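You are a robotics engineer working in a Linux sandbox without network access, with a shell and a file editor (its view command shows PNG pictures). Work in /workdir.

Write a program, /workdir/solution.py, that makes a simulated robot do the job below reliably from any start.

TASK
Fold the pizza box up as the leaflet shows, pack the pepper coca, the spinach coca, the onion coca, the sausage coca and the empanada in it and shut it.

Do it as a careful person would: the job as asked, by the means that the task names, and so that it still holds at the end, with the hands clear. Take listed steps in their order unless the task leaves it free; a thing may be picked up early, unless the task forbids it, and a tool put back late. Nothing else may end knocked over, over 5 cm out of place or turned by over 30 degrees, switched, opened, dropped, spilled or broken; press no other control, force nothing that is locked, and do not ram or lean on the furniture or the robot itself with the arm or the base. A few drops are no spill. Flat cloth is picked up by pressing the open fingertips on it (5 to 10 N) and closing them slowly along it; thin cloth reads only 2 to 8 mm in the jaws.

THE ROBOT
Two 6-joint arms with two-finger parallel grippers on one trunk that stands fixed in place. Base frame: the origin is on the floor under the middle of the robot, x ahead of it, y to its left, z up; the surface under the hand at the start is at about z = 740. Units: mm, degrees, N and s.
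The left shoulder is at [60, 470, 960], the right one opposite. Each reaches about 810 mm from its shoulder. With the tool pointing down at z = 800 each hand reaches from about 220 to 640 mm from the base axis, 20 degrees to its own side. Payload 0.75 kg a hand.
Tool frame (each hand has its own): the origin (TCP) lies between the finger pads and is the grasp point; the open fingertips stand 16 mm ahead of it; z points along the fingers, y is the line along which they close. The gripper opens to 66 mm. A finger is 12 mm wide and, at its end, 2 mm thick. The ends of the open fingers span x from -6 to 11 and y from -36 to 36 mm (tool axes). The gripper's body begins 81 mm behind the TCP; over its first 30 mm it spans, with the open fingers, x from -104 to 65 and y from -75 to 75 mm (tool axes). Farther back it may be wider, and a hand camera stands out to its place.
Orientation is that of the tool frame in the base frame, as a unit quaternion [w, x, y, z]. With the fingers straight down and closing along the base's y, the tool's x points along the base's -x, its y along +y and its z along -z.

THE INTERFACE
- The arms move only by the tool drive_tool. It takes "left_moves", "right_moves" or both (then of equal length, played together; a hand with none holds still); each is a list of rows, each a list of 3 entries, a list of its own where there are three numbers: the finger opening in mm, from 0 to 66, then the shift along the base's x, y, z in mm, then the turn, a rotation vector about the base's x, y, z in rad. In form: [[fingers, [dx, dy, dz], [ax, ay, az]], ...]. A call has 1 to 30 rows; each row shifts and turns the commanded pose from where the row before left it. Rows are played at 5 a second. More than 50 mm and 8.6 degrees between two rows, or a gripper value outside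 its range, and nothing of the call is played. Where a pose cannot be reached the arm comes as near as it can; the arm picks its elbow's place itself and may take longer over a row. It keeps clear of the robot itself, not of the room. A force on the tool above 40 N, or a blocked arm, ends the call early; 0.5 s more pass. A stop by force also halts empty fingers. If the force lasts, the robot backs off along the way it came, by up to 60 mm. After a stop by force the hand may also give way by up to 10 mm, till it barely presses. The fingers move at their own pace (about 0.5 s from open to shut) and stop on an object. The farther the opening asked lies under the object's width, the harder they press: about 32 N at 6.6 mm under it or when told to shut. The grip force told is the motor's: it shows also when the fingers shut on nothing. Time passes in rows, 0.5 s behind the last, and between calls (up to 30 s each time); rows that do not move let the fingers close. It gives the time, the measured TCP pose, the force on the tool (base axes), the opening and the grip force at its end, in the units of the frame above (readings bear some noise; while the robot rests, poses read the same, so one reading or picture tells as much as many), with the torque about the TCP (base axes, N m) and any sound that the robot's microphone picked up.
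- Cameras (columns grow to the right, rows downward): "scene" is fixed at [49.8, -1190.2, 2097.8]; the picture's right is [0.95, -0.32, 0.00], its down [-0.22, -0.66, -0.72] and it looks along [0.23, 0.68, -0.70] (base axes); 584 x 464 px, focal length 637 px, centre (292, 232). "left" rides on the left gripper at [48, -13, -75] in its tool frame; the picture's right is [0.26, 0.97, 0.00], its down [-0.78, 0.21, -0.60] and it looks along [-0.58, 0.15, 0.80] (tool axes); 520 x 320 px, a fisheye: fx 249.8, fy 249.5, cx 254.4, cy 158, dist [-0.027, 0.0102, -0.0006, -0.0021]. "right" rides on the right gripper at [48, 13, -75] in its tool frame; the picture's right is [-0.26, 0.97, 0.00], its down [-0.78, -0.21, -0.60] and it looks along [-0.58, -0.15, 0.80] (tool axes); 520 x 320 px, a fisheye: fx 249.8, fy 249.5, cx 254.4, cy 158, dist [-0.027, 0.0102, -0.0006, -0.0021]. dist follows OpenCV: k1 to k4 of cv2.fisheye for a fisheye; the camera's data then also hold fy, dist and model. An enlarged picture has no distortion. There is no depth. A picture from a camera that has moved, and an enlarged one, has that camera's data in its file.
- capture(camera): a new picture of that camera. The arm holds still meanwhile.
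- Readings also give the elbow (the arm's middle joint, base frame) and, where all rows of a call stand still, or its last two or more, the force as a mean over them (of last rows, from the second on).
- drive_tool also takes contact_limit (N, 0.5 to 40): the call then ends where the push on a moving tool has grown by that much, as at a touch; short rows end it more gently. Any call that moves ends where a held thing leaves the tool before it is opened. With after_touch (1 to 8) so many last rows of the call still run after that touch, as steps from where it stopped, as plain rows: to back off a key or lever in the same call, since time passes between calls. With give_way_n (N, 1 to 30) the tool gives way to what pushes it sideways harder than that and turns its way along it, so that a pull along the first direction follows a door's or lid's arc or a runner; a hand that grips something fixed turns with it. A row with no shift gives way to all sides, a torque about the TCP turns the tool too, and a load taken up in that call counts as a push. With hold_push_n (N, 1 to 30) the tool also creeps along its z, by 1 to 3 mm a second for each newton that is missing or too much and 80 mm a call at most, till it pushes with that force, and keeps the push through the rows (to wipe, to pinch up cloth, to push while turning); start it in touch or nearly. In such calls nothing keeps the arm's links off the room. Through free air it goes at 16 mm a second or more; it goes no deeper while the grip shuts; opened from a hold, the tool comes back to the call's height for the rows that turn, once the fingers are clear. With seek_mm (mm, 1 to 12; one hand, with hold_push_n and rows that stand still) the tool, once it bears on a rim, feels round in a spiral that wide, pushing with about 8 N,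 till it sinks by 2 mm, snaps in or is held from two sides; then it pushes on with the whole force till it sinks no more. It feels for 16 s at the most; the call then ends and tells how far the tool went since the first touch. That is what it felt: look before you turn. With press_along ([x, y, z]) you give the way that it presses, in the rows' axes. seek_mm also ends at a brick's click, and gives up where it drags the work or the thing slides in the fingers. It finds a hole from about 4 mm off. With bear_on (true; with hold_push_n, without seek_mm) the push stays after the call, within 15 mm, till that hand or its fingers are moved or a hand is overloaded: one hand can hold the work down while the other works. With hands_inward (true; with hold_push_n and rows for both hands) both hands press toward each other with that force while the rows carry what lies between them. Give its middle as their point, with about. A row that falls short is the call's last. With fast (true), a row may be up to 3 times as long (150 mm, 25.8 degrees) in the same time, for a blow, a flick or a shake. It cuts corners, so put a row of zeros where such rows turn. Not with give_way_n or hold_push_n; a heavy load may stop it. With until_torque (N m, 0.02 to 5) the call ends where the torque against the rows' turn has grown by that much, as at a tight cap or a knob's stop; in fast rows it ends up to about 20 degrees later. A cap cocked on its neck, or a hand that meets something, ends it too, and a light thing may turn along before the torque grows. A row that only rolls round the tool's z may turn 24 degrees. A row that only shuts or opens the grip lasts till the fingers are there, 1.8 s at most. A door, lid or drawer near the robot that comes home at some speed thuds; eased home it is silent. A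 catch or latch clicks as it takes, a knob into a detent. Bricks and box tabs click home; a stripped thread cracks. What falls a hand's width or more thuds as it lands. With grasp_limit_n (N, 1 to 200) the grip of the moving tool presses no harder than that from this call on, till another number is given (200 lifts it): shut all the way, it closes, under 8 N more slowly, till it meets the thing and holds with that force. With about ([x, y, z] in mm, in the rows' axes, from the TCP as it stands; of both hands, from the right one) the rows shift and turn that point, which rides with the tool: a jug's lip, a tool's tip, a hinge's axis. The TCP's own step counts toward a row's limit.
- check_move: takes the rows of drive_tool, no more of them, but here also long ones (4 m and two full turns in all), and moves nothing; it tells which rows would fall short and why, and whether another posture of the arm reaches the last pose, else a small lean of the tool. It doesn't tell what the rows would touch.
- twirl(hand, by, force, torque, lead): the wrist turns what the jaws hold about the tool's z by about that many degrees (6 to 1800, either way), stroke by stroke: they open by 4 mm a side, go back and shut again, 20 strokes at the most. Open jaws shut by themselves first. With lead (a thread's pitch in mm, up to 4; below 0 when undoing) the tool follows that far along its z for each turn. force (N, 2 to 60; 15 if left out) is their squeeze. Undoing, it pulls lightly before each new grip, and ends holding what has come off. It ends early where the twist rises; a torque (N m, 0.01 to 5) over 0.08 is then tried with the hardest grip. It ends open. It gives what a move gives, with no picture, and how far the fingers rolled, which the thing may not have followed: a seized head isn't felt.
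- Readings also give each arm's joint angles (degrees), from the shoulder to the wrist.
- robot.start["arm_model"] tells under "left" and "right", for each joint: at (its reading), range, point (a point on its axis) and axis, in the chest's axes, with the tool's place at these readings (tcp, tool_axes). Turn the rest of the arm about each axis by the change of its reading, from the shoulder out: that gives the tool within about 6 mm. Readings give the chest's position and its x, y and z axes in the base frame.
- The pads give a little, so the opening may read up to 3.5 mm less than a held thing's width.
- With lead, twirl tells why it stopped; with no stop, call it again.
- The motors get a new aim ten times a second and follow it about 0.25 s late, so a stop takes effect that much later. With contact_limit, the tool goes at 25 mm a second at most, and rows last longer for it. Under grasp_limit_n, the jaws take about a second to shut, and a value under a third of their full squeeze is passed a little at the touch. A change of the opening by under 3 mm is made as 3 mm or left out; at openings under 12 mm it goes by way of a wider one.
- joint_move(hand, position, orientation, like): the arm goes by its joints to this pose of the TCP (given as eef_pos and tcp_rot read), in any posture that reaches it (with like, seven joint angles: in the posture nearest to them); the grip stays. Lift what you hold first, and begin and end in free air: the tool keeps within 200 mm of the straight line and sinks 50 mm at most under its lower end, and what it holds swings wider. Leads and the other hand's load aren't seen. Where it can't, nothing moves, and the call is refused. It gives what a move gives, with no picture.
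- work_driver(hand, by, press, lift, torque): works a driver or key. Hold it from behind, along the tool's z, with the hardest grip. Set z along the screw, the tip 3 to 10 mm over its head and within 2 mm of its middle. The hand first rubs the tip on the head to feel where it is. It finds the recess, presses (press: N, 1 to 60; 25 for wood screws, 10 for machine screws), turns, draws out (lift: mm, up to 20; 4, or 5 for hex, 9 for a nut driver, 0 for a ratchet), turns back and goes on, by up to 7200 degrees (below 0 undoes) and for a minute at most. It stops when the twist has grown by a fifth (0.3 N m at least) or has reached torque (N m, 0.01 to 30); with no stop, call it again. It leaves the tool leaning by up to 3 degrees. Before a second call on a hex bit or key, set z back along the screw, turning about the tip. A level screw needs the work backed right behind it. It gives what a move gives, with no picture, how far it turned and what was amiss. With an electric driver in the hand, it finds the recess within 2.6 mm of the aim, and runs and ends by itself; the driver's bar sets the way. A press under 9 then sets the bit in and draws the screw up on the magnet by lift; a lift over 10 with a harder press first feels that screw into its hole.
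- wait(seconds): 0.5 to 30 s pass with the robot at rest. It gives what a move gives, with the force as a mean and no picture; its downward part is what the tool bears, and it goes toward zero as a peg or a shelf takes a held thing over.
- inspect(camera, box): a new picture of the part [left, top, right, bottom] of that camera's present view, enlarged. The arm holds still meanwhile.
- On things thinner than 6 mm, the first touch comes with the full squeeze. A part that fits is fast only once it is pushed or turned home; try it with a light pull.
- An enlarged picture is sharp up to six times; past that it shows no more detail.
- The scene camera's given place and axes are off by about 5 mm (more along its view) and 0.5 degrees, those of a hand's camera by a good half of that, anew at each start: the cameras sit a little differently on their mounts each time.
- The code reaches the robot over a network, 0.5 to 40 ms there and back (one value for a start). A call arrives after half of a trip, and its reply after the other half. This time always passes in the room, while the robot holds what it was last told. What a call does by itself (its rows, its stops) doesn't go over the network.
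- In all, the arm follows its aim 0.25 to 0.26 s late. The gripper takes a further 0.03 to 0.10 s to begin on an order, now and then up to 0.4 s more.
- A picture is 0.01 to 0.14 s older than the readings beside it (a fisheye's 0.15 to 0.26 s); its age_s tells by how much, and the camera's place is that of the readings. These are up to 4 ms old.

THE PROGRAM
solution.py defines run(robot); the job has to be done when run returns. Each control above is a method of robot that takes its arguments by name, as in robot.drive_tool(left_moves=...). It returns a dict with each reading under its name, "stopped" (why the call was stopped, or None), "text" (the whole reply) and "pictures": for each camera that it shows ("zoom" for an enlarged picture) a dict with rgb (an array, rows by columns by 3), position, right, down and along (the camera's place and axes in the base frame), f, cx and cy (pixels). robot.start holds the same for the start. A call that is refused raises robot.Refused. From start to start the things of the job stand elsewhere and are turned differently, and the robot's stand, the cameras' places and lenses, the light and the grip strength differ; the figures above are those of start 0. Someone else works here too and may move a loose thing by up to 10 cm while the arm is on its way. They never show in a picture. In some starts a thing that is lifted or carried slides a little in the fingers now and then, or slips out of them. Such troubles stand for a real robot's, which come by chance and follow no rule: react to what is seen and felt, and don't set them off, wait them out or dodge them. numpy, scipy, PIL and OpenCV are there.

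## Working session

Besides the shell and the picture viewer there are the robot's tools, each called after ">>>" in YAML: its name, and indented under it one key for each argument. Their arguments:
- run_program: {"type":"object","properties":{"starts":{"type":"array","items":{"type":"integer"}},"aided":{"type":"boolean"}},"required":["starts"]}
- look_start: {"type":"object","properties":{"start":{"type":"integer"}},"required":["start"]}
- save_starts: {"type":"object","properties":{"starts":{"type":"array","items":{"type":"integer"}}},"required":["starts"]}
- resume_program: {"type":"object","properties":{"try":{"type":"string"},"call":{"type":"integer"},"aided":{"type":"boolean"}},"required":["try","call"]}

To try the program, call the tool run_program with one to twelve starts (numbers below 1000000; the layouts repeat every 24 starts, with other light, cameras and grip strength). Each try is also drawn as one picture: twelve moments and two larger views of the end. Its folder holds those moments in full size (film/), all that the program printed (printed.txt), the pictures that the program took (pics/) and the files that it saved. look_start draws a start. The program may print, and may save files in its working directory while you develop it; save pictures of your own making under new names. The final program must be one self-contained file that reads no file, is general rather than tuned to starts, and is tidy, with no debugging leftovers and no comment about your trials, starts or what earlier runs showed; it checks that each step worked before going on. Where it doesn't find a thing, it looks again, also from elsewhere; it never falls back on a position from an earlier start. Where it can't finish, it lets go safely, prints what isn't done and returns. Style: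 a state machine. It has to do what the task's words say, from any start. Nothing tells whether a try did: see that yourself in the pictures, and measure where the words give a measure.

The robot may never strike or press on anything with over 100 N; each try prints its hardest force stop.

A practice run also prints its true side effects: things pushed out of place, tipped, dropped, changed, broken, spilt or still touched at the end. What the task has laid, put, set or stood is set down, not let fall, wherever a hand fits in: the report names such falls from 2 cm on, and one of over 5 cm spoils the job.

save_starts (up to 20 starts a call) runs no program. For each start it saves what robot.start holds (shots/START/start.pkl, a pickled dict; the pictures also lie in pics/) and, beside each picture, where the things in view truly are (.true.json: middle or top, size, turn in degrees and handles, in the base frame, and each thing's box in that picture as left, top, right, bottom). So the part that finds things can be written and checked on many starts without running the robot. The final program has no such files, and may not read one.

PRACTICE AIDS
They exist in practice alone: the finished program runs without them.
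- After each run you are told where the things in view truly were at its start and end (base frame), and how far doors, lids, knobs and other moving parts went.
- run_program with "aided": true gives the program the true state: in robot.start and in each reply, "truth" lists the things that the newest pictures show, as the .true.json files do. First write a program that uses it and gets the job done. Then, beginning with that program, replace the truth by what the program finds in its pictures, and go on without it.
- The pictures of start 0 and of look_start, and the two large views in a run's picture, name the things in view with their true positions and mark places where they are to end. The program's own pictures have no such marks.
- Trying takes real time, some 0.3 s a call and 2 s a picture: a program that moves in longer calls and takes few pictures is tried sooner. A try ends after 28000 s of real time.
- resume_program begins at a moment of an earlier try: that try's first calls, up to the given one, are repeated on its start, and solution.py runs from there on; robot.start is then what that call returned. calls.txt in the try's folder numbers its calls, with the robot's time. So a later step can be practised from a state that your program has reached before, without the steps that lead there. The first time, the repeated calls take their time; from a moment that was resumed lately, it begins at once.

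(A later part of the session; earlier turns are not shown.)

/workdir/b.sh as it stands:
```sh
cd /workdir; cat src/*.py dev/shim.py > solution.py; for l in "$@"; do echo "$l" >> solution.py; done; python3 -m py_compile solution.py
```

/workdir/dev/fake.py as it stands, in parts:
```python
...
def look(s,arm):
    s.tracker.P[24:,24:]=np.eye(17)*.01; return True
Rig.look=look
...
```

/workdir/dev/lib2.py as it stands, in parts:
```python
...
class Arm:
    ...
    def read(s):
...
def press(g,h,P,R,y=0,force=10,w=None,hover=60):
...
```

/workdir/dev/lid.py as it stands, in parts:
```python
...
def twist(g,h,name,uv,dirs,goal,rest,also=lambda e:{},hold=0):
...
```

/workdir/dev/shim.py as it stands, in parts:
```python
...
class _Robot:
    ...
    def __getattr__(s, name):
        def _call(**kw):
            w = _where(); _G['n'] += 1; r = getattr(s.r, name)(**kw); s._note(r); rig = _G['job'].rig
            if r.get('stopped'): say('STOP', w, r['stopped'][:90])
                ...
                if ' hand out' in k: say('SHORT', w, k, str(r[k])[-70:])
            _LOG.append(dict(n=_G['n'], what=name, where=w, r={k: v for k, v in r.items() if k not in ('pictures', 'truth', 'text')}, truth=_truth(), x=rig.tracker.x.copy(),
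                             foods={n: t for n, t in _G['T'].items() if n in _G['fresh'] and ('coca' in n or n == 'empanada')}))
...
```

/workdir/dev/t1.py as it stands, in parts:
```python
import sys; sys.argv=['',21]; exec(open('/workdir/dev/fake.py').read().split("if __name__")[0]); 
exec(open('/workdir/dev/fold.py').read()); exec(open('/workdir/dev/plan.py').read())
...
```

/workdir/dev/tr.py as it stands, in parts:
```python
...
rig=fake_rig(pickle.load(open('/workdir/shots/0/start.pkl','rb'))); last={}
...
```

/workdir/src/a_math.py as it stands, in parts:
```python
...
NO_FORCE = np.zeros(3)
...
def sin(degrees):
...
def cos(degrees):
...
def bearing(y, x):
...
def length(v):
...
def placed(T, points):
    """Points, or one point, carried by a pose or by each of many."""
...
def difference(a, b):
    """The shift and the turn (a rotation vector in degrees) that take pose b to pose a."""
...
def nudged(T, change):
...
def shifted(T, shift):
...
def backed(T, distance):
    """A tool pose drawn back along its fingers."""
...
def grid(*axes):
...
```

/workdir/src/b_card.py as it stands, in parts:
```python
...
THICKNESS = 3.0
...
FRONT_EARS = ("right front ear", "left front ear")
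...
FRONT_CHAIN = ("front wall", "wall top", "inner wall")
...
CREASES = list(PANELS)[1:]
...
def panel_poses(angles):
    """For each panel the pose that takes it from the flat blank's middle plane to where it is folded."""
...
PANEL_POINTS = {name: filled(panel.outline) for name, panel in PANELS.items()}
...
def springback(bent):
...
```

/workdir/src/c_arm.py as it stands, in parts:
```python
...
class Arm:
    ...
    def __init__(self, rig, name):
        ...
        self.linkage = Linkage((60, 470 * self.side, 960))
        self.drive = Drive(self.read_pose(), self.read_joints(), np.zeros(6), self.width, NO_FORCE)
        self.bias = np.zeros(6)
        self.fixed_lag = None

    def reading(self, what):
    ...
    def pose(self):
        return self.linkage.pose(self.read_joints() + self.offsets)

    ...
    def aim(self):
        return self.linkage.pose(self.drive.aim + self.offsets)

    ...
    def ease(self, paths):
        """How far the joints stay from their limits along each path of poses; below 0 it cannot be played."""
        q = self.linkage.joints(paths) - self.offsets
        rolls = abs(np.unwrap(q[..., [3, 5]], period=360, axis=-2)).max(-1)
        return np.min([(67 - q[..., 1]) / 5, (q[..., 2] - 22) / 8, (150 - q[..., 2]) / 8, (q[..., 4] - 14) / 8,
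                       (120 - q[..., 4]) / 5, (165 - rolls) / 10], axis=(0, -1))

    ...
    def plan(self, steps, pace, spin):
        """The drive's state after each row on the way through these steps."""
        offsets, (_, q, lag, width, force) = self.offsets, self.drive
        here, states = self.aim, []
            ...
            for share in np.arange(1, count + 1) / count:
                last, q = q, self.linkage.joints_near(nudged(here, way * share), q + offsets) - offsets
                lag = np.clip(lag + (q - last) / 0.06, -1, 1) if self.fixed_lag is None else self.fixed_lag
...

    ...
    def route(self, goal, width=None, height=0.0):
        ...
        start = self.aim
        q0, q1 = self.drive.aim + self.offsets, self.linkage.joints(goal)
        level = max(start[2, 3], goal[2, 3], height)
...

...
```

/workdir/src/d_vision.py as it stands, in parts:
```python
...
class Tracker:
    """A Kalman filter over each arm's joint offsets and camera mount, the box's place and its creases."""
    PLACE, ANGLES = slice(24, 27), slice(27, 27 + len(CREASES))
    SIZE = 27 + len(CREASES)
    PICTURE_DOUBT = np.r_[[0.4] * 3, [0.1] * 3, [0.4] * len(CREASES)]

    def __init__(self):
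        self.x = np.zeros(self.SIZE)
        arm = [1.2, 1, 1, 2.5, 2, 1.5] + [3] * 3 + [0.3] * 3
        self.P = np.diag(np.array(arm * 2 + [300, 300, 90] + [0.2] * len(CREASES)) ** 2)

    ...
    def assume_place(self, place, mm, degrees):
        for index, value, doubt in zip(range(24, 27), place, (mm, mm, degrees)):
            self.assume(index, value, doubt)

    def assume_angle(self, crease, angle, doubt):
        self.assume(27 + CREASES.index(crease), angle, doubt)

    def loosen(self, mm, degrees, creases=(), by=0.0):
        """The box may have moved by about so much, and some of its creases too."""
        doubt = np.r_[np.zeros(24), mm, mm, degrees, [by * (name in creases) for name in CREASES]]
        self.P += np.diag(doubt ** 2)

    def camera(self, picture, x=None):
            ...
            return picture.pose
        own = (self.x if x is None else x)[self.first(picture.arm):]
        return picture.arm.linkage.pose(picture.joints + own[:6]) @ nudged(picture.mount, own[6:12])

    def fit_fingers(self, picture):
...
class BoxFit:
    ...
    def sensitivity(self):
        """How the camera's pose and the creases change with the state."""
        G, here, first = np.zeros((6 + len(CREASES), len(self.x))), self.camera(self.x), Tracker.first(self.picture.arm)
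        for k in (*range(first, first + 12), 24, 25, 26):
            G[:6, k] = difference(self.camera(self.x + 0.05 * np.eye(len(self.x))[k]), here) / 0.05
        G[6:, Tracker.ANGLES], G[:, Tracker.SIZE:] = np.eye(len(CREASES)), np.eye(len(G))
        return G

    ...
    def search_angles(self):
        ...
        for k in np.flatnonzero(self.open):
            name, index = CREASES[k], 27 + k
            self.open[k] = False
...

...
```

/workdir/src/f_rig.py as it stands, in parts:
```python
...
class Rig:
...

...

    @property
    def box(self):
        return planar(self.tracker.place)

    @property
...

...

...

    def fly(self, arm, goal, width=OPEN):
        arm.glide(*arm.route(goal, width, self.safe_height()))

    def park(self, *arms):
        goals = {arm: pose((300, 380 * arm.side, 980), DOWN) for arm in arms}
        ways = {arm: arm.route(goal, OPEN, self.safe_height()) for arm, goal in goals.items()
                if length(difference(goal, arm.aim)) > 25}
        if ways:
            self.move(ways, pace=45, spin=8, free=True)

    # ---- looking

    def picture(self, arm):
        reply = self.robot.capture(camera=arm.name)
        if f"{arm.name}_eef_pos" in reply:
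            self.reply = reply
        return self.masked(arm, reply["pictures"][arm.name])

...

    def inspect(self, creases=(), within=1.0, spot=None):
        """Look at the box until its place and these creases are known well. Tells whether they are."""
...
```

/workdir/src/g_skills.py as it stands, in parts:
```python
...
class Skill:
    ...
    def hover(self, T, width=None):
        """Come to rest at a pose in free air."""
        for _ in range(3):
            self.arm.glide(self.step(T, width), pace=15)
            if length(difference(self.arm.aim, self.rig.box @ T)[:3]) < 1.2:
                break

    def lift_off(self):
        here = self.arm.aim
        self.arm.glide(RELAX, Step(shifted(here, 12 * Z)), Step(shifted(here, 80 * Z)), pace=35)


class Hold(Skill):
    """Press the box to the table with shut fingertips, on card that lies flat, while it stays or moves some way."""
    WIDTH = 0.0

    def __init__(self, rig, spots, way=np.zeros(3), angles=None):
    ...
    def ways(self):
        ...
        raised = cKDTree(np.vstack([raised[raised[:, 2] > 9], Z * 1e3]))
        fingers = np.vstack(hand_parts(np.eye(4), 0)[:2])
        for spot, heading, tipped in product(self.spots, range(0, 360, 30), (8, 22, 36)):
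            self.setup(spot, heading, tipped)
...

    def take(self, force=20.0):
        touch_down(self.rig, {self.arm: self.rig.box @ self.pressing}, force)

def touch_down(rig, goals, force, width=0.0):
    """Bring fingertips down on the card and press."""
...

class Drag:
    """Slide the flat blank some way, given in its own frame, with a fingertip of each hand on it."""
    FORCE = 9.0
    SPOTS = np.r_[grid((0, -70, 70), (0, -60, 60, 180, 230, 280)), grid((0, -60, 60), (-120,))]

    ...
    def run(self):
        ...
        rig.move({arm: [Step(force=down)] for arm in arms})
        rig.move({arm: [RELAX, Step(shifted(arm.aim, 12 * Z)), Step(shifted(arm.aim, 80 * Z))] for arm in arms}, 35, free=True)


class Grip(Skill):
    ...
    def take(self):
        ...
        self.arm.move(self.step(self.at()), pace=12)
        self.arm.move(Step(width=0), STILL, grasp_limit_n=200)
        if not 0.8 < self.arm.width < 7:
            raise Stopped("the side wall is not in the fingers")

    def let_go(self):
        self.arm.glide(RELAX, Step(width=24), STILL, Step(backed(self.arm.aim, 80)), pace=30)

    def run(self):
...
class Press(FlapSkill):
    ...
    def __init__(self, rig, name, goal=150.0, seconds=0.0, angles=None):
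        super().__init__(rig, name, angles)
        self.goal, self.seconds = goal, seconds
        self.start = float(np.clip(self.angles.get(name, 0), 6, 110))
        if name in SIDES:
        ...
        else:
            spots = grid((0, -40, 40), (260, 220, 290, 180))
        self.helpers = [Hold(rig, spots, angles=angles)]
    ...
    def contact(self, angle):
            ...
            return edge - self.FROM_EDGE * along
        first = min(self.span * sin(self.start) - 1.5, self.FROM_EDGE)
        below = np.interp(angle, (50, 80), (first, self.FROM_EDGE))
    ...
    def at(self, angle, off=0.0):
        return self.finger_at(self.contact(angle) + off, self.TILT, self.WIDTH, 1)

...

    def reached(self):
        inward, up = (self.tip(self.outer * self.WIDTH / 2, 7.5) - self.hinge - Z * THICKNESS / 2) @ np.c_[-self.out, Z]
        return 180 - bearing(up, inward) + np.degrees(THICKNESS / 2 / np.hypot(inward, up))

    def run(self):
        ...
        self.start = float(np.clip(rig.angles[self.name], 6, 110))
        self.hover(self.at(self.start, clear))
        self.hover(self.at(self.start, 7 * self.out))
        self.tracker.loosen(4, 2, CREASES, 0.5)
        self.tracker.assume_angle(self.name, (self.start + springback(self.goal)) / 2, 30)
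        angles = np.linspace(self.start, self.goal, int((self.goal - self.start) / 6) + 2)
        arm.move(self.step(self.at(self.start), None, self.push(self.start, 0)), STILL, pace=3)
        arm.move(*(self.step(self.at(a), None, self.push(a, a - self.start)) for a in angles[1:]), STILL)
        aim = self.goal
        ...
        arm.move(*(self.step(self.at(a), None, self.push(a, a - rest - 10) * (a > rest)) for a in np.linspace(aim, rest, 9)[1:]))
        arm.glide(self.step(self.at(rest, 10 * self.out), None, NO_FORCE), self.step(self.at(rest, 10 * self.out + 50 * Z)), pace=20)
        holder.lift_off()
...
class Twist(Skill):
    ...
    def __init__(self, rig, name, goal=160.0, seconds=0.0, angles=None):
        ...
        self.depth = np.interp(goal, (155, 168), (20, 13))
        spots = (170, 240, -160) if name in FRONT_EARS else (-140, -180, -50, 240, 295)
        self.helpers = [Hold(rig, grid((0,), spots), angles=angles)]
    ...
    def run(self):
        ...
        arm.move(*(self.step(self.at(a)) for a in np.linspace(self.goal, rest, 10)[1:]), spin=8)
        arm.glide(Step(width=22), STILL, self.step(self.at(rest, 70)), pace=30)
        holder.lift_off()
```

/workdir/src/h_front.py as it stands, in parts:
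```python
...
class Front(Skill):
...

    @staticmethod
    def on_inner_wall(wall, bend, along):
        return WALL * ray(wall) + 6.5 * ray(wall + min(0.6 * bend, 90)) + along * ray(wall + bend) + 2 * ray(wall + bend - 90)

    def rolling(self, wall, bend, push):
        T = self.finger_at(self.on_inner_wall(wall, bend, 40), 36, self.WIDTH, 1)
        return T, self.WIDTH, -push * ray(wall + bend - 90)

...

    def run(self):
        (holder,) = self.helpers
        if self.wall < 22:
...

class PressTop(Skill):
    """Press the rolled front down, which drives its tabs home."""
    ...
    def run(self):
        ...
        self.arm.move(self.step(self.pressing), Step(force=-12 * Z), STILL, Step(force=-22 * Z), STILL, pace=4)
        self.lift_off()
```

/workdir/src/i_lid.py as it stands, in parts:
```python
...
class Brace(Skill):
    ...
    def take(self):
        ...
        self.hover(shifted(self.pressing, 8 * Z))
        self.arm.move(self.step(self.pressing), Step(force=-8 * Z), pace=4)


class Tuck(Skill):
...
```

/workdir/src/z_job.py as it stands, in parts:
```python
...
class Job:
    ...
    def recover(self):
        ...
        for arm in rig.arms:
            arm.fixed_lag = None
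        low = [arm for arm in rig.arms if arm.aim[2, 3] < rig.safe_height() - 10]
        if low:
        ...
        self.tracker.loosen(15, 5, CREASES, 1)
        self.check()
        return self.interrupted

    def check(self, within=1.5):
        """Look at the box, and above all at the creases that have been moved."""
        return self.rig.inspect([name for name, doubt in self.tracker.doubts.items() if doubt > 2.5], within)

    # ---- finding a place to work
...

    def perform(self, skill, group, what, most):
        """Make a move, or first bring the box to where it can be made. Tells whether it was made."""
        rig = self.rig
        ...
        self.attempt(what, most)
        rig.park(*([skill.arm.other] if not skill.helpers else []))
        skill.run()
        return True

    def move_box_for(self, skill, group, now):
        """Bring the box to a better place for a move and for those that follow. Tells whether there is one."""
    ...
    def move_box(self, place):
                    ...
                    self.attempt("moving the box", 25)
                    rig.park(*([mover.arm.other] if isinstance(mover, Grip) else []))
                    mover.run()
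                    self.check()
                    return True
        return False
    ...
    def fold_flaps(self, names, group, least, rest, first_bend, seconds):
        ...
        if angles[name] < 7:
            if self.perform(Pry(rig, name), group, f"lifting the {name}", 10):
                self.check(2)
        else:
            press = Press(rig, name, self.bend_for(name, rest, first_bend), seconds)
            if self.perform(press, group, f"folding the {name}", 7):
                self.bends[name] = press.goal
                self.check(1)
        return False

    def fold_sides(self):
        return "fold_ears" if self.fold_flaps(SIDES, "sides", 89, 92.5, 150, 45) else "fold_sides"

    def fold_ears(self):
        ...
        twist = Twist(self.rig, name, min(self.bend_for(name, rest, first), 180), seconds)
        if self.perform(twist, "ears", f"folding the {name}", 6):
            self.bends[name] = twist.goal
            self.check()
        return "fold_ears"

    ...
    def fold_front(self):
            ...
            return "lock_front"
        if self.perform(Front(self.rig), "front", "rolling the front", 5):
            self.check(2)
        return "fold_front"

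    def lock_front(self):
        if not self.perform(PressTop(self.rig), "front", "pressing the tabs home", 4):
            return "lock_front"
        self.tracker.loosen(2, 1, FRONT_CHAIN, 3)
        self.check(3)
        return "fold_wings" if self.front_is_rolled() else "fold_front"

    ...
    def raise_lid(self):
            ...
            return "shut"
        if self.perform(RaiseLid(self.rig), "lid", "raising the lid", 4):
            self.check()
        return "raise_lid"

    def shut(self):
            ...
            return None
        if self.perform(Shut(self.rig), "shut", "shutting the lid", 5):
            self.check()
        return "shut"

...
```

```bash
cd /workdir && python3 - <<'E'
import re
def edit(f,*pairs):
    s=open(f).read()
    for a,b in pairs:
        assert s.count(a)==1,(f,a,s.count(a))
        s=s.replace(a,b)
    open(f,'w').write(s)
open('dev/ed.py','w').write('''def edit(f,*pairs):
    f='/workdir/'+f; s=open(f).read()
    for a,b in pairs:
        assert s.count(a)==1,(f,a,s.count(a))
        s=s.replace(a,b)
    open(f,'w').write(s)
def between(f,a,b,new):
    f='/workdir/'+f; s=open(f).read(); i=s.index(a); j=s.index(b,i) if b else len(s); open(f,'w').write(s[:i]+new+s[j:])
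''')
exec(open('dev/ed.py').read())
edit('src/d_vision.py',
('''    """A Kalman filter over each arm's joint offsets and camera mount, the box's place and its creases."""
    PLACE, ANGLES = slice(24, 27), slice(27, 27 + len(CREASES))
    SIZE = 27 + len(CREASES)
''','''    """A Kalman filter over each arm's joint offsets, camera mount and joint gains, the box's place and its creases."""
    PER_ARM = 18
    PLACE, ANGLES = slice(36, 39), slice(39, 39 + len(CREASES))
    SIZE = ANGLES.stop
'''),
("[3] * 3 + [0.3] * 3\n","[3] * 3 + [0.3] * 3 + [0.006, 0.012, 0.012, 0.004, 0.006, 0.002]\n"),
('''    @staticmethod
    def first(arm):
        return 0 if arm.name == "left" else 12

    def offsets(self, arm):
        return self.x[self.first(arm):][:6]
''','''    def first(self, arm):
        return 0 if arm.name == "left" else self.PER_ARM

    def true_joints(self, arm, read, x=None):
        own = (self.x if x is None else x)[self.first(arm):]
        return read + own[:6] + own[12:18] * (read - arm.usual_joints)

    def motor_joints(self, arm, true):
        return 2 * true - self.true_joints(arm, true - self.x[self.first(arm):][:6]) - self.x[self.first(arm):][:6]
'''),
("zip(range(24, 27), place,","zip(np.r_[self.PLACE], place,"),
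("self.assume(27 + CREASES.index(crease)","self.assume(self.ANGLES.start + CREASES.index(crease)"),
("np.r_[np.zeros(24), mm, mm","np.r_[np.zeros(self.PLACE.start), mm, mm"),
('''        own = (self.x if x is None else x)[self.first(picture.arm):]
        return picture.arm.linkage.pose(picture.joints + own[:6]) @ nudged(picture.mount, own[6:12])
''','''        arm, mount = picture.arm, (self.x if x is None else x)[self.first(picture.arm):][6:12]
        return arm.linkage.pose(self.true_joints(arm, picture.joints, x)) @ nudged(picture.mount, mount)
'''),
("self.camera(self.x), Tracker.first(self.picture.arm)","self.camera(self.x), self.tracker.first(self.picture.arm)"),
('''        for k in (*range(first, first + 12), 24, 25, 26):
            G[:6, k] = difference(self.camera(self.x + 0.05 * np.eye(len(self.x))[k]), here) / 0.05
''','''        for k in np.r_[first:first + Tracker.PER_ARM, Tracker.PLACE]:
            G[:6, k] = difference(self.camera(self.x + 1e-3 * np.eye(len(self.x))[k]), here) / 1e-3
'''),
("CREASES[k], 27 + k","CREASES[k], Tracker.ANGLES.start + k"))
between('src/d_vision.py','    def motor_joints','    @property','''    def motor_joints(self, arm, true):
        own = self.x[self.first(arm):]
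        return arm.usual_joints + (true - own[:6] - arm.usual_joints) / (1 + own[12:18])

''')
edit('src/c_arm.py',
('''        self.drive = Drive(self.read_pose(), self.read_joints(), np.zeros(6), self.width, NO_FORCE)
        self.bias = np.zeros(6)
        self.fixed_lag = None
''','''        self.usual_joints = np.array([-45 * self.side, 25, 85, 0, 65, 0])
        self.drive = Drive(self.read_pose(), self.read_joints(), np.zeros(6), self.width, NO_FORCE)
        self.bias = np.zeros(6)
        self.fixed_lag = None
        self.holding = False
'''),
('''    @property
    def offsets(self):
        return self.rig.tracker.offsets(self)
''','''    def true(self, q):
        return self.rig.tracker.true_joints(self, q)

    def motor(self, q):
        return self.rig.tracker.motor_joints(self, q)
'''),
("self.linkage.pose(self.read_joints() + self.offsets)","self.linkage.pose(self.true(self.read_joints()))"),
("self.linkage.pose(self.drive.aim + self.offsets)","self.linkage.pose(self.true(self.drive.aim))"),
("q = self.linkage.joints(paths) - self.offsets","q = self.motor(self.linkage.joints(paths))"),
("(q[..., 2] - 22) / 8","(q[..., 2] - 25) / 15"),
("offsets, (_, q, lag, width, force) = self.offsets, self.drive","_, q, lag, width, force = self.drive"),
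("self.linkage.joints_near(nudged(here, way * share), q + offsets) - offsets","self.motor(self.linkage.joints_near(nudged(here, way * share), self.true(q)))"),
("self.drive.aim + self.offsets, self.linkage.joints(goal)","self.true(self.drive.aim), self.linkage.joints(goal)"))
between('src/f_rig.py','    def fly(','    # ---- looking','''    def fly(self, arm, goal, width=OPEN):
        self.make_way({arm: goal})
        arm.glide(*arm.route(goal, width, self.safe_height()))

    def make_way(self, goals):
        """Park each idle arm that is in the way of the other one."""
        for arm, goal in goals.items():
            if not arm.other.holding:
                route = arm.cloud([(step.pose, OPEN) for step in arm.route(goal, OPEN, self.safe_height())])
                if cKDTree(route).query(arm.other.cloud([(arm.other.aim, OPEN)]), distance_upper_bound=60)[0].min() < 50:
                    self.park(arm.other)

    def park(self, *arms):
        self.move({arm: arm.route(pose((300, 380 * arm.side, 980), DOWN), OPEN, self.safe_height()) for arm in arms},
                  pace=45, spin=8, free=True)

''')
between('src/f_rig.py','    def inspect(',None,'''    def inspect(self, creases=(), within=1.5, first=None):
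        """Look at the box, if given with one hand from where it is, until its place and these creases are known well."""
        poses = panel_poses(self.angles)
        middles = [placed(poses[name], PANEL_POINTS[name].mean(0)) for name in creases]
        views = list(self.vantages(placed(self.box, np.mean(middles + [Y * 30], 0) * [1, 1, 0])))
        for arm, view in ([(first, None)] if first else []) + views:
            if view is not None:
                self.fly(arm, view)
            if not self.look(arm):
                self.tracker.loosen(15, 4)
            elif self.tracker.place_doubt[2] < 1 and all(self.tracker.doubts[name] < within for name in creases):
                return True
        return False
''')
edit('src/g_skills.py',
('''        for _ in range(3):
            self.arm.glide(self.step(T, width), pace=15)
            if length(difference(self.arm.aim, self.rig.box @ T)[:3]) < 1.2:
                break
''','''        self.arm.glide(self.step(T, width), pace=15)
        if length(difference(self.arm.aim, self.rig.box @ T)[:3]) > 2:
            self.arm.glide(self.step(T), pace=15)
'''),
('''        here = self.arm.aim
        self.arm.glide(RELAX, Step(shifted(here, 12 * Z)), Step(shifted(here, 80 * Z)), pace=35)
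''','''        lift_off(self.rig, self.arm)
'''),
('''    """Press the box to the table with shut fingertips, on card that lies flat, while it stays or moves some way."""
    WIDTH = 0.0
''','''    """Press the box to the table with both fingertips, on card that lies flat, while it stays or moves some way."""
'''),
("hand_parts(np.eye(4), 0)[:2])\n        for spot","hand_parts(np.eye(4), self.WIDTH)[:2])\n        for spot"),
("def take(self, force=20.0)","def take(self, force=22.0)"),
('''        rig.move({arm: [RELAX, Step(shifted(arm.aim, 12 * Z)), Step(shifted(arm.aim, 80 * Z))] for arm in arms}, 35, free=True)
''','''        lift_off(rig, *arms)
'''),
("np.r_[grid((0, -70, 70), (0, -60, 60, 180, 230, 280)), grid((0, -60, 60), (-120,))]","grid((0, -55, 55), (0, -50, 50, 180, 230, 275, -120))"),
('''        self.arm.move(Step(width=0), STILL, grasp_limit_n=200)
        if not 0.8''','''        self.arm.move(Step(width=0), STILL, grasp_limit_n=200)
        self.arm.holding = True
        if not 0.8'''),
('''        self.arm.glide(RELAX, Step(width=24), STILL, Step(backed(self.arm.aim, 80)), pace=30)
''','''        self.arm.holding = False
        self.arm.glide(RELAX, Step(width=24), STILL, Step(backed(self.arm.aim, 30)), Step(backed(self.arm.aim, 90), 40), pace=30)
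'''),
("spots = (170, 240, -160) if name in FRONT_EARS else (-140, -180, -50, 240, 295)","spots = (170, 240, -160) if name in FRONT_EARS else (-130, -160, -50, 230, 275)"),
("spots = grid((0, -40, 40), (260, 220, 290, 180))","spots = grid((0, -40, 40), (250, 215, 275, 180))"),
)
between('src/g_skills.py','def touch_down','class Drag','''def touch_down(rig, goals, force):
    """Bring open fingertips down on the card and press."""
    rig.make_way(goals)
    rig.move({arm: arm.route(shifted(T, 20 * Z), OPEN, rig.safe_height()) for arm, T in goals.items()}, 45, 8, free=True)
    rig.move({arm: [Step(shifted(T, 10 * Z)), Step(shifted(T, 5 * Z)), Step(shifted(T, 2 * Z)), Step(T), Step(force=-force * Z)]
              for arm, T in goals.items()}, 12)
    for arm in goals:
        arm.holding = True


def lift_off(rig, *arms):
    for arm in arms:
        arm.holding = False
    rig.move({arm: [RELAX, Step(shifted(arm.aim, 12 * Z)), Step(shifted(arm.aim, 80 * Z))] for arm in arms}, 35, free=True)


''')
between('src/g_skills.py','''    def run(self):
        arm, anchor, tilt = self.arm, self.anchor(), self.FIRST_TILT''','class Press','''    def anchored(self):
        """Where the inner fingertip has got to."""
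        return self.tip(-self.outer * self.arm.width / 2, 7.5)

    def run(self):
        arm, anchor, tilt = self.arm, self.anchor(), self.FIRST_TILT
        self.sight(self.finger_at(anchor + 70 * Z, tilt, OPEN, -1))
        self.hover(self.finger_at(anchor + 10 * Z, tilt, OPEN, -1))
        self.tracker.loosen(6, 2, [self.name], 8)
        arm.move(self.pinned(anchor, tilt, OPEN), Step(force=-12 * Z), STILL, pace=3, grasp_limit_n=200)
        anchor[2] = self.anchored()[2]
        arm.fix_lag(*(self.pinned(anchor, t, self.GAP).pose for t in (tilt, 16)))
        push = -20 * Z - 2 * self.out
        arm.move(self.pinned(anchor, tilt, OPEN, 0, push), self.pinned(anchor, tilt, self.GAP, 6), STILL, STILL, late=True)
        arm.move(self.step(force=self.bear(31)))
        for bent in (3, 9, 14, 18, 22, 26, 31, 37, 44, 52):
            width, anchor = arm.width, self.anchored()
            needed = bearing(self.span * sin(bent) - THICKNESS, self.span * cos(bent) + max(width + 2 - self.span, 0)) + 0.5
            if needed > self.LAST_TILT + 3 or width < self.span - 9:
                break
            tilt = min(needed, self.LAST_TILT)
            arm.move(self.pinned(anchor, tilt, width, min(11, 6 + bent / 3), self.bear(31 if bent < 19 else 27)), spin=4)
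            if bent > 3 and arm.reading("grip_force") < 3:
                break
        self.tracker.assume_angle(self.name, max(float(springback(bent)) - 5, self.angles[self.name]), 7)
        arm.move(Step(None, arm.width, -10 * Z), Step(force=-4 * Z))
        arm.fixed_lag = None
        arm.glide(RELAX, Step(shifted(arm.aim, 10 * Z)), Step(shifted(arm.aim, 35 * Z)),
                  self.pinned(self.anchor() + 70 * Z, self.FIRST_TILT, OPEN), pace=25)


''')
edit('src/g_skills.py',
('''        self.hover(self.at(self.start, clear))
        self.hover(self.at(self.start, 7 * self.out))
''','''        self.hover(self.at(self.start, clear))
        if self.start < 20:
            self.find_table()
        else:
            self.hover(self.at(self.start, 7 * self.out))
'''),
("return self.finger_at(self.contact(angle) + off, self.TILT, self.WIDTH, 1)","return self.finger_at(self.contact(angle) + off + self.level * Z, self.TILT, self.WIDTH, 1)"),
("        self.goal, self.seconds = goal, seconds\n","        self.goal, self.seconds, self.level = goal, seconds, 0.0\n"),
('''    def reached(self):
        inward, up = (self.tip(self.outer * self.WIDTH / 2, 7.5) - self.hinge - Z * THICKNESS / 2) @ np.c_[-self.out, Z]
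''','''    def fingertip(self):
        return self.tip(self.outer * self.WIDTH / 2, 7.5) - self.level * Z

    def find_table(self):
        """Touch the table beside the card's edge, so that the fingertip is sure to pass under it."""
        down = self.at(self.start, 7 * self.out - self.contact(self.start)[2] * Z)
        self.arm.move(self.step(down), Step(force=-9 * Z), STILL, pace=5)
        self.level = float(np.clip(self.fingertip()[2], -4, 4))

    def reached(self):
        inward, up = (self.fingertip() - self.hinge - Z * THICKNESS / 2) @ np.c_[-self.out, Z]
'''),
("first = min(self.span * sin(self.start) - 1.5, self.FROM_EDGE)","first = min(self.span * sin(self.start) - 1, self.FROM_EDGE)"),
('''        arm.move(self.step(self.at(self.start), None, self.push(self.start, 0)), STILL, pace=3)
''','''        arm.move(RELAX, self.step(self.at(self.start), None, self.push(self.start, 0)), STILL, pace=3)
'''),
("self.step(self.at(rest, 10 * self.out + 50 * Z)), pace=20)","self.step(self.at(rest, 10 * self.out + 70 * Z)), pace=25)"),
("arm.glide(Step(width=22), STILL, self.step(self.at(rest, 70)), pace=30)","arm.glide(Step(width=22), STILL, self.step(self.at(rest, 35)), self.step(self.at(rest, 90), 40), pace=30)"))
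edit('src/i_lid.py',('''        self.arm.move(self.step(self.pressing), Step(force=-8 * Z), pace=4)
''','''        self.arm.move(self.step(self.pressing), Step(force=-8 * Z), pace=4)
        self.arm.holding = True
'''))
edit('src/z_job.py',
("            arm.fixed_lag = None\n","            arm.fixed_lag, arm.holding = None, False\n"),
('''        self.check()
        return self.interrupted

    def check(self, within=1.5):
        """Look at the box, and above all at the creases that have been moved."""
        return self.rig.inspect([name for name, doubt in self.tracker.doubts.items() if doubt > 2.5], within)
''','''        rig.inspect([name for name, doubt in self.tracker.doubts.items() if doubt > 2.5], 2.5)
        return self.interrupted
'''),
('''        rig.park(*([skill.arm.other] if not skill.helpers else []))
        skill.run()
        return True
''','''        skill.run()
        rig.inspect(creases, within, skill.arm)
        return True
'''),
('''    def perform(self, skill, group, what, most):
        """Make a move, or first bring the box to where it can be made. Tells whether it was made."""''','''    def perform(self, skill, group, what, most, creases=(), within=1.5):
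        """Make a move and look at these creases, or first bring the box to where it can be made. Tells which."""'''),
('''                    rig.park(*([mover.arm.other] if isinstance(mover, Grip) else []))
                    mover.run()
                    self.check()
''','''                    mover.run()
                    rig.inspect()
'''),
('''            if self.perform(Pry(rig, name), group, f"lifting the {name}", 10):
                self.check(2)
''','''            self.perform(Pry(rig, name), group, f"lifting the {name}", 10, [name], 2)
'''),
('''f"folding the {name}", 7):
                self.bends[name] = press.goal
                self.check(1)
''','''f"folding the {name}", 7, [name], 1):
                self.bends[name] = press.goal
'''),
('''f"folding the {name}", 6):
            self.bends[name] = twist.goal
            self.check()
''','''f"folding the {name}", 6, [name]):
            self.bends[name] = twist.goal
'''),
('''        if self.perform(Front(self.rig), "front", "rolling the front", 5):
            self.check(2)
''','''        self.perform(Front(self.rig), "front", "rolling the front", 5, FRONT_CHAIN, 2.5)
'''),
('''"pressing the tabs home", 4):
            return "lock_front"
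        self.tracker.loosen(2, 1, FRONT_CHAIN, 3)
        self.check(3)
''','''"pressing the tabs home", 4, FRONT_CHAIN, 2.5):
            return "lock_front"
'''),
('''        if self.perform(RaiseLid(self.rig), "lid", "raising the lid", 4):
            self.check()
''','''        self.perform(RaiseLid(self.rig), "lid", "raising the lid", 4, ["back wall", "lid"])
'''),
('''        if self.perform(Shut(self.rig), "shut", "shutting the lid", 5):
            self.check()
''','''        self.perform(Shut(self.rig), "shut", "shutting the lid", 5, ["back wall", "lid"])
'''),
('SIDES, "sides", 89, 92.5, 150, 45','SIDES, "sides", 88, 92, 150, 60'))
edit('src/h_front.py',('''        self.lift_off()
''','''        self.tracker.loosen(2, 1, ["front wall", "inner wall"], 3)
        self.lift_off()
'''))
edit('dev/shim.py',("r = getattr(s.r, name)(**kw);","t0 = _time.time(); r = getattr(s.r, name)(**kw); dt = _time.time() - t0;"),("dict(n=_G['n'], what=name,","dict(n=_G['n'], dt=dt, what=name,"))
edit('dev/fake.py',("s.tracker.P[24:,24:]=np.eye(17)*.01","s.tracker.P[36:,36:]=np.eye(17)*.01"))
E
sh b.sh; time python3 dev/fake.py 21 v | cut -c1-150 | tail -5
```

```text
  File "<string>", line 2030, in perform
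Stuck: there is no place for folding the right lid wing

143 end real 8s cpu 9s sim 248s
21
real	0m9.087s
user	0m8.631s
sys	0m0.432s
```

```bash
cd /workdir; wc -l src/*.py; cat src/a_math.py src/b_card.py
```

```text
   143 src/a_math.py
   157 src/b_card.py
   231 src/c_arm.py
   310 src/d_vision.py
   135 src/e_room.py
   152 src/f_rig.py
   478 src/g_skills.py
   142 src/h_front.py
   180 src/i_lid.py
   213 src/z_job.py
  2141 total
"""Folds a pizza box from its flat blank, packs five pastries in it and shuts it.

The hand cameras keep track of the box's place and of the angle of each crease, and of how far the arms
truly are from their readings. A state machine picks each next step from what they see.
Units: mm, degrees, N. Poses are 4 x 4 matrices.
"""
import re
from collections import namedtuple
from functools import cached_property
from itertools import product

import cv2
import numpy as np
from scipy import ndimage
from scipy.spatial import cKDTree
from scipy.spatial.transform import Rotation

X, Y, Z = np.eye(3)
NO_FORCE = np.zeros(3)
TABLE = 740.0
FINGERTIP = 16.0


class Stopped(Exception):
    """A move ended early."""


class Stuck(Exception):
    """The job cannot go on."""


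# ---------------------------------------------------------------- geometry

def sin(degrees):
    return np.sin(np.radians(degrees))


def cos(degrees):
    return np.cos(np.radians(degrees))


def bearing(y, x):
    return np.degrees(np.arctan2(y, x))


def wrapped(degrees):
    return (degrees + 180) % 360 - 180


def length(v):
    return np.linalg.norm(v, axis=-1)


def unit(v):
    v = np.asarray(v, float)
    return v / (length(v)[..., None] + 1e-12)


def capped(v, most):
    return v * min(1, most / (length(v) + 1e-9))


def turn(axis, degrees=1.0):
    return cv2.Rodrigues(np.radians(degrees) * np.asarray(axis, float))[0]


def pose(place=(0, 0, 0), rotation=np.eye(3)):
    T = np.eye(4)
    T[:3, :3], T[:3, 3] = rotation, place
    return T


def planar(places, z=TABLE):
    """The poses of things that lie at (x, y, yaw)."""
    x, y, yaw = np.moveaxis(np.asarray(places, float), -1, 0)
    T = np.tile(np.eye(4), np.shape(x) + (1, 1))
    T[..., 0, 0], T[..., 0, 1], T[..., 1, 0], T[..., 1, 1] = cos(yaw), -sin(yaw), sin(yaw), cos(yaw)
    T[..., 0, 3], T[..., 1, 3], T[..., 2, 3] = x, y, z
    return T


def inverse(T):
    return np.linalg.inv(T)


def placed(T, points):
    """Points, or one point, carried by a pose or by each of many."""
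    points = np.asarray(points, float)
    origin = T[..., :3, 3] if points.ndim == 1 else T[..., None, :3, 3]
    return points @ np.swapaxes(T[..., :3, :3], -1, -2) + origin


def difference(a, b):
    """The shift and the turn (a rotation vector in degrees) that take pose b to pose a."""
    return np.r_[a[:3, 3] - b[:3, 3], np.degrees(Rotation.from_matrix(a[:3, :3] @ b[:3, :3].T).as_rotvec())]


def nudged(T, change):
    return pose(T[:3, 3] + change[:3], turn(change[3:]) @ T[:3, :3])


def shifted(T, shift):
    return pose(T[:3, 3] + shift, T[:3, :3])


def backed(T, distance):
    """A tool pose drawn back along its fingers."""
    return shifted(T, -distance * T[:3, 2])


def swing(point, axis, degrees):
    R = turn(axis, degrees)
    return pose(point - R @ point, R)


def lean(toward, degrees):
    """Straight down, tipped toward a level direction."""
    return unit(toward) * sin(degrees) - Z * cos(degrees)


def attitude(along, closing):
    """The tool's rotation with the fingers along one direction and closing along another."""
    z = unit(along)
    y = unit(closing - z * (closing @ z))
    return np.c_[np.cross(y, z), y, z]


def leaning(toward, degrees):
    """The tool's rotation with the fingers tipped one way and closing across it; their tips then grip best."""
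    return attitude(lean(toward, degrees), np.cross(Z, toward))


def tip_at(point, R, y=0.0, x=2.5):
    """The tool's pose that puts the spot (x, y) of its fingertips' plane at a point."""
    return pose(point - R @ [x, y, FINGERTIP], R)


def grid(*axes):
    return np.stack(np.meshgrid(*axes, indexing="ij"), -1).reshape(-1, len(axes)).astype(float)


def rectangle(long, wide):
    return np.array([(1, 1, 0), (-1, 1, 0), (-1, -1, 0), (1, -1, 0)]) * [long / 2, wide / 2, 0]


# ---------------------------------------------------------------- the box
# Its frame: the origin on the table under the middle of the base, u across the box, v from the front to
# the lid. Each panel is given as it lies in the flat blank, with a point of its crease and the way out.

Panel = namedtuple("Panel", "parent crease out outline")
THICKNESS = 3.0
WALL = 51.2
SIDES = ("right side", "left side")
FRONT_EARS = ("right front ear", "left front ear")
BACK_EARS = ("right back ear", "left back ear")
WINGS = ("right lid wing", "left lid wing")
FRONT_CHAIN = ("front wall", "wall top", "inner wall")
FLAP = "lid flap"


def blank_panels():
    def strip(parent, v0, v1, half0, half1):
        outline = np.array([(half0, v0), (half1, v1), (-half1, v1), (-half0, v0)])
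        return Panel(parent, Y * v0, Y * np.sign(v1 - v0), outline)

    panels = {
        "base": strip(None, -91.5, 91.5, 101.5, 101.5),
        "front wall": strip("base", -91.5, -142.7, 102, 102),
        "wall top": strip("front wall", -142.7, -149.2, 98, 98),
        "inner wall": strip("wall top", -149.2, -199.8, 98, 95),
        "back wall": strip("base", 91.5, 142.7, 102, 102),
        "lid": strip("back wall", 142.7, 315.6, 97, 97),
        FLAP: strip("lid", 315.6, 357.6, 92, 80)}
    side = np.array([(101.5, -88.2), (152.7, -88.2), (152.7, 88.2), (101.5, 88.2)])
    ear = np.array([(104.5, 88.2), (150.9, 88.2), (150.9, 127), (141, 146.8), (104.5, 146.8)])
    wing = np.array([(97, 149), (108, 152), (116, 159), (124, 169), (132, 182), (139, 196), (139, 292.5), (97, 308)])
    for k, u in enumerate((1, -1)):
        panels[SIDES[k]] = Panel("base", X * u * 101.5, X * u, side * [u, 1])
        panels[WINGS[k]] = Panel("lid", np.array([u * 97, 245, 0.0]), X * u, wing * [u, 1])
        for names, v in ((FRONT_EARS, -1), (BACK_EARS, 1)):
            panels[names[k]] = Panel(SIDES[k], np.array([u * 101.5, v * 88.2, 0]), Y * v, ear * [u, v])
    return panels


PANELS = blank_panels()
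CREASES = list(PANELS)[1:]
SLOTS = [np.array([(37, -87), (74, -87), (74, -83), (37, -83)]) * [u, 1.0] for u in (1, -1)]
TABS = [np.array([(38.5, -202.4), (71.5, -202.4), (71.5, -199), (38.5, -199)]) * [u, 1.0] for u in (1, -1)]


def panel_poses(angles):
    """For each panel the pose that takes it from the flat blank's middle plane to where it is folded."""
    poses = {"base": pose(Z * THICKNESS / 2)}
    for name in CREASES:
        panel = PANELS[name]
        poses[name] = poses[panel.parent] @ swing(panel.crease, np.cross(panel.out, Z), angles.get(name, 0))
    return poses


def hangs_on(name, crease):
    return name is not None and (name == crease or hangs_on(PANELS[name].parent, crease))


def filled(outline, spacing=8):
    """Points all over a flat panel."""
    corners = outline.astype(np.float32)
    inner = [p for p in grid(*map(np.arange, corners.min(0), corners.max(0), (spacing, spacing)))
             if cv2.pointPolygonTest(corners, tuple(p), False) > 0]
    rim = [np.linspace(a, b, int(length(a - b) / 5) + 2) for a, b in zip(outline, np.roll(outline, 1, 0))]
    return np.pad(np.vstack(inner + rim), ((0, 0), (0, 1)))


PANEL_POINTS = {name: filled(panel.outline) for name, panel in PANELS.items()}


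def card_points(angles, but=()):
    return np.vstack([placed(T, PANEL_POINTS[name]) for name, T in panel_poses(angles).items() if name not in but])


def card_corners(angles):
    return np.vstack([placed(T, np.pad(PANELS[name].outline, ((0, 0), (0, 1))))
                      for name, T in panel_poses(angles).items()])


def springback(bent):
    """Where a crease comes to rest after it was bent this far."""
    return np.maximum(0.63 * bent - 10.5, 0)


class Solid:
    """The box as slabs with white faces and brown cut edges, to tell which edges a camera can see."""
    BROWN, WHITE, PRINTED = 0, 1, 2
    MOST_FACES = 10

    def __init__(self):
        slabs = [(name, panel.outline, THICKNESS / 2, False) for name, panel in PANELS.items()]
        slabs += [("inner wall", tab, THICKNESS / 2, False) for tab in TABS]
        slabs += [("base", slot, THICKNESS / 2 + 0.05, True) for slot in SLOTS]
        self.owners = [list(PANELS).index(slab[0]) for slab in slabs]
        self.planes = np.tile([0, 0, 1, -1e4], (len(slabs), self.MOST_FACES, 1))
        self.colours = np.zeros(self.planes.shape[:2], int)
        samples = []
        for k, (name, outline, half, is_hole) in enumerate(slabs):
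            self.planes[k, :2] = [0, 0, 1, -half], [0, 0, -1, -half]
            if not is_hole:
                self.colours[k, :2] = self.WHITE, self.PRINTED if name == "lid" else self.WHITE
            corners = np.pad(outline, ((0, 0), (0, 1)))
            for face, (a, b) in enumerate(zip(corners, np.roll(corners, 1, 0)), 2):
                normal = unit(np.cross(b - a, Z))
                normal *= np.sign(normal @ (a - corners.mean(0)))
                self.planes[k, face] = np.r_[normal, -normal @ a]
                creased = not is_hole and self.is_crease(name, a, b)
                self.colours[k, face] = self.WHITE if creased else self.BROWN
                count = int(length(b - a) / 6) + 1
                for share, z in product((np.arange(count) + 0.5) / count, (half,) if is_hole else (half, -half)):
                    samples.append((a + (b - a) * share + Z * z, unit(b - a), self.owners[k], 1.5 if creased else 0.25))
        self.points, self.tangents, self.panels, self.doubt = map(np.array, zip(*samples))
        self.turns_with = np.array([[hangs_on(name, crease) for crease in CREASES] for name in PANELS])

    @staticmethod
    def is_crease(name, a, b):
        return any(abs((np.array([a, b]) - panel.crease) @ panel.out).max() < 0.1
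                   for other, panel in PANELS.items() if name in (other, panel.parent))

    def cast(self, poses, origin, rays):
        """The colour that each ray meets, and how far away."""
        planes = (self.planes @ inverse(poses[self.owners])).astype(np.float32)
        height = planes[..., :3] @ origin.astype(np.float32) + planes[..., 3]
        slope = (rays.astype(np.float32) @ planes[..., :3].reshape(-1, 3).T).reshape((len(rays),) + height.shape)
        slope[slope == 0] = 1e-9
        reach = -height / slope
        entry = np.where(slope < 0, reach, 0)
        near, far = entry.max(2), np.where(slope > 0, reach, 1e6).min(2)
        near[(near >= far) | (near <= 0)] = 1e6
        each, slab = np.arange(len(rays)), near.argmin(1)
        depth = near[each, slab]
        return np.where(depth < 1e6, self.colours[slab, entry[each, slab].argmax(1)], self.BROWN), depth

    def edges(self, angles, origin, pixel, among=slice(None)):
        """The visible borders of white card: points, directions away from the white, and which samples."""
        poses = np.array(list(panel_poses(angles).values()))
        index = np.arange(len(self.points))[among]
        T = poses[self.panels[index]]
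        points = np.einsum("nij,nj->ni", T[:, :3, :3], self.points[index]) + T[:, :3, 3]
        rays = unit(points - origin)
        across = np.cross(rays, np.einsum("nij,nj->ni", T[:, :3, :3], self.tangents[index]))
        keep = (self.cast(poses, origin, rays)[1] > length(points - origin) - 0.8) & (length(across) > 0.3)
        index, points, rays, across = index[keep], points[keep], rays[keep], unit(across[keep])
        before, after = (self.cast(poses, origin, rays + across * pixel * side)[0] for side in (-0.6, 0.6))
        keep = before + after == self.WHITE
        return points[keep], (across * (before - after)[:, None])[keep], index[keep]

    @staticmethod
    def crease_axes(angles):
        poses = panel_poses(angles)
        return (np.array([placed(poses[name], PANELS[name].crease) for name in CREASES]),
                np.array([poses[name][:3, :3] @ np.cross(PANELS[name].out, Z) for name in CREASES]))


SOLID = Solid()
```

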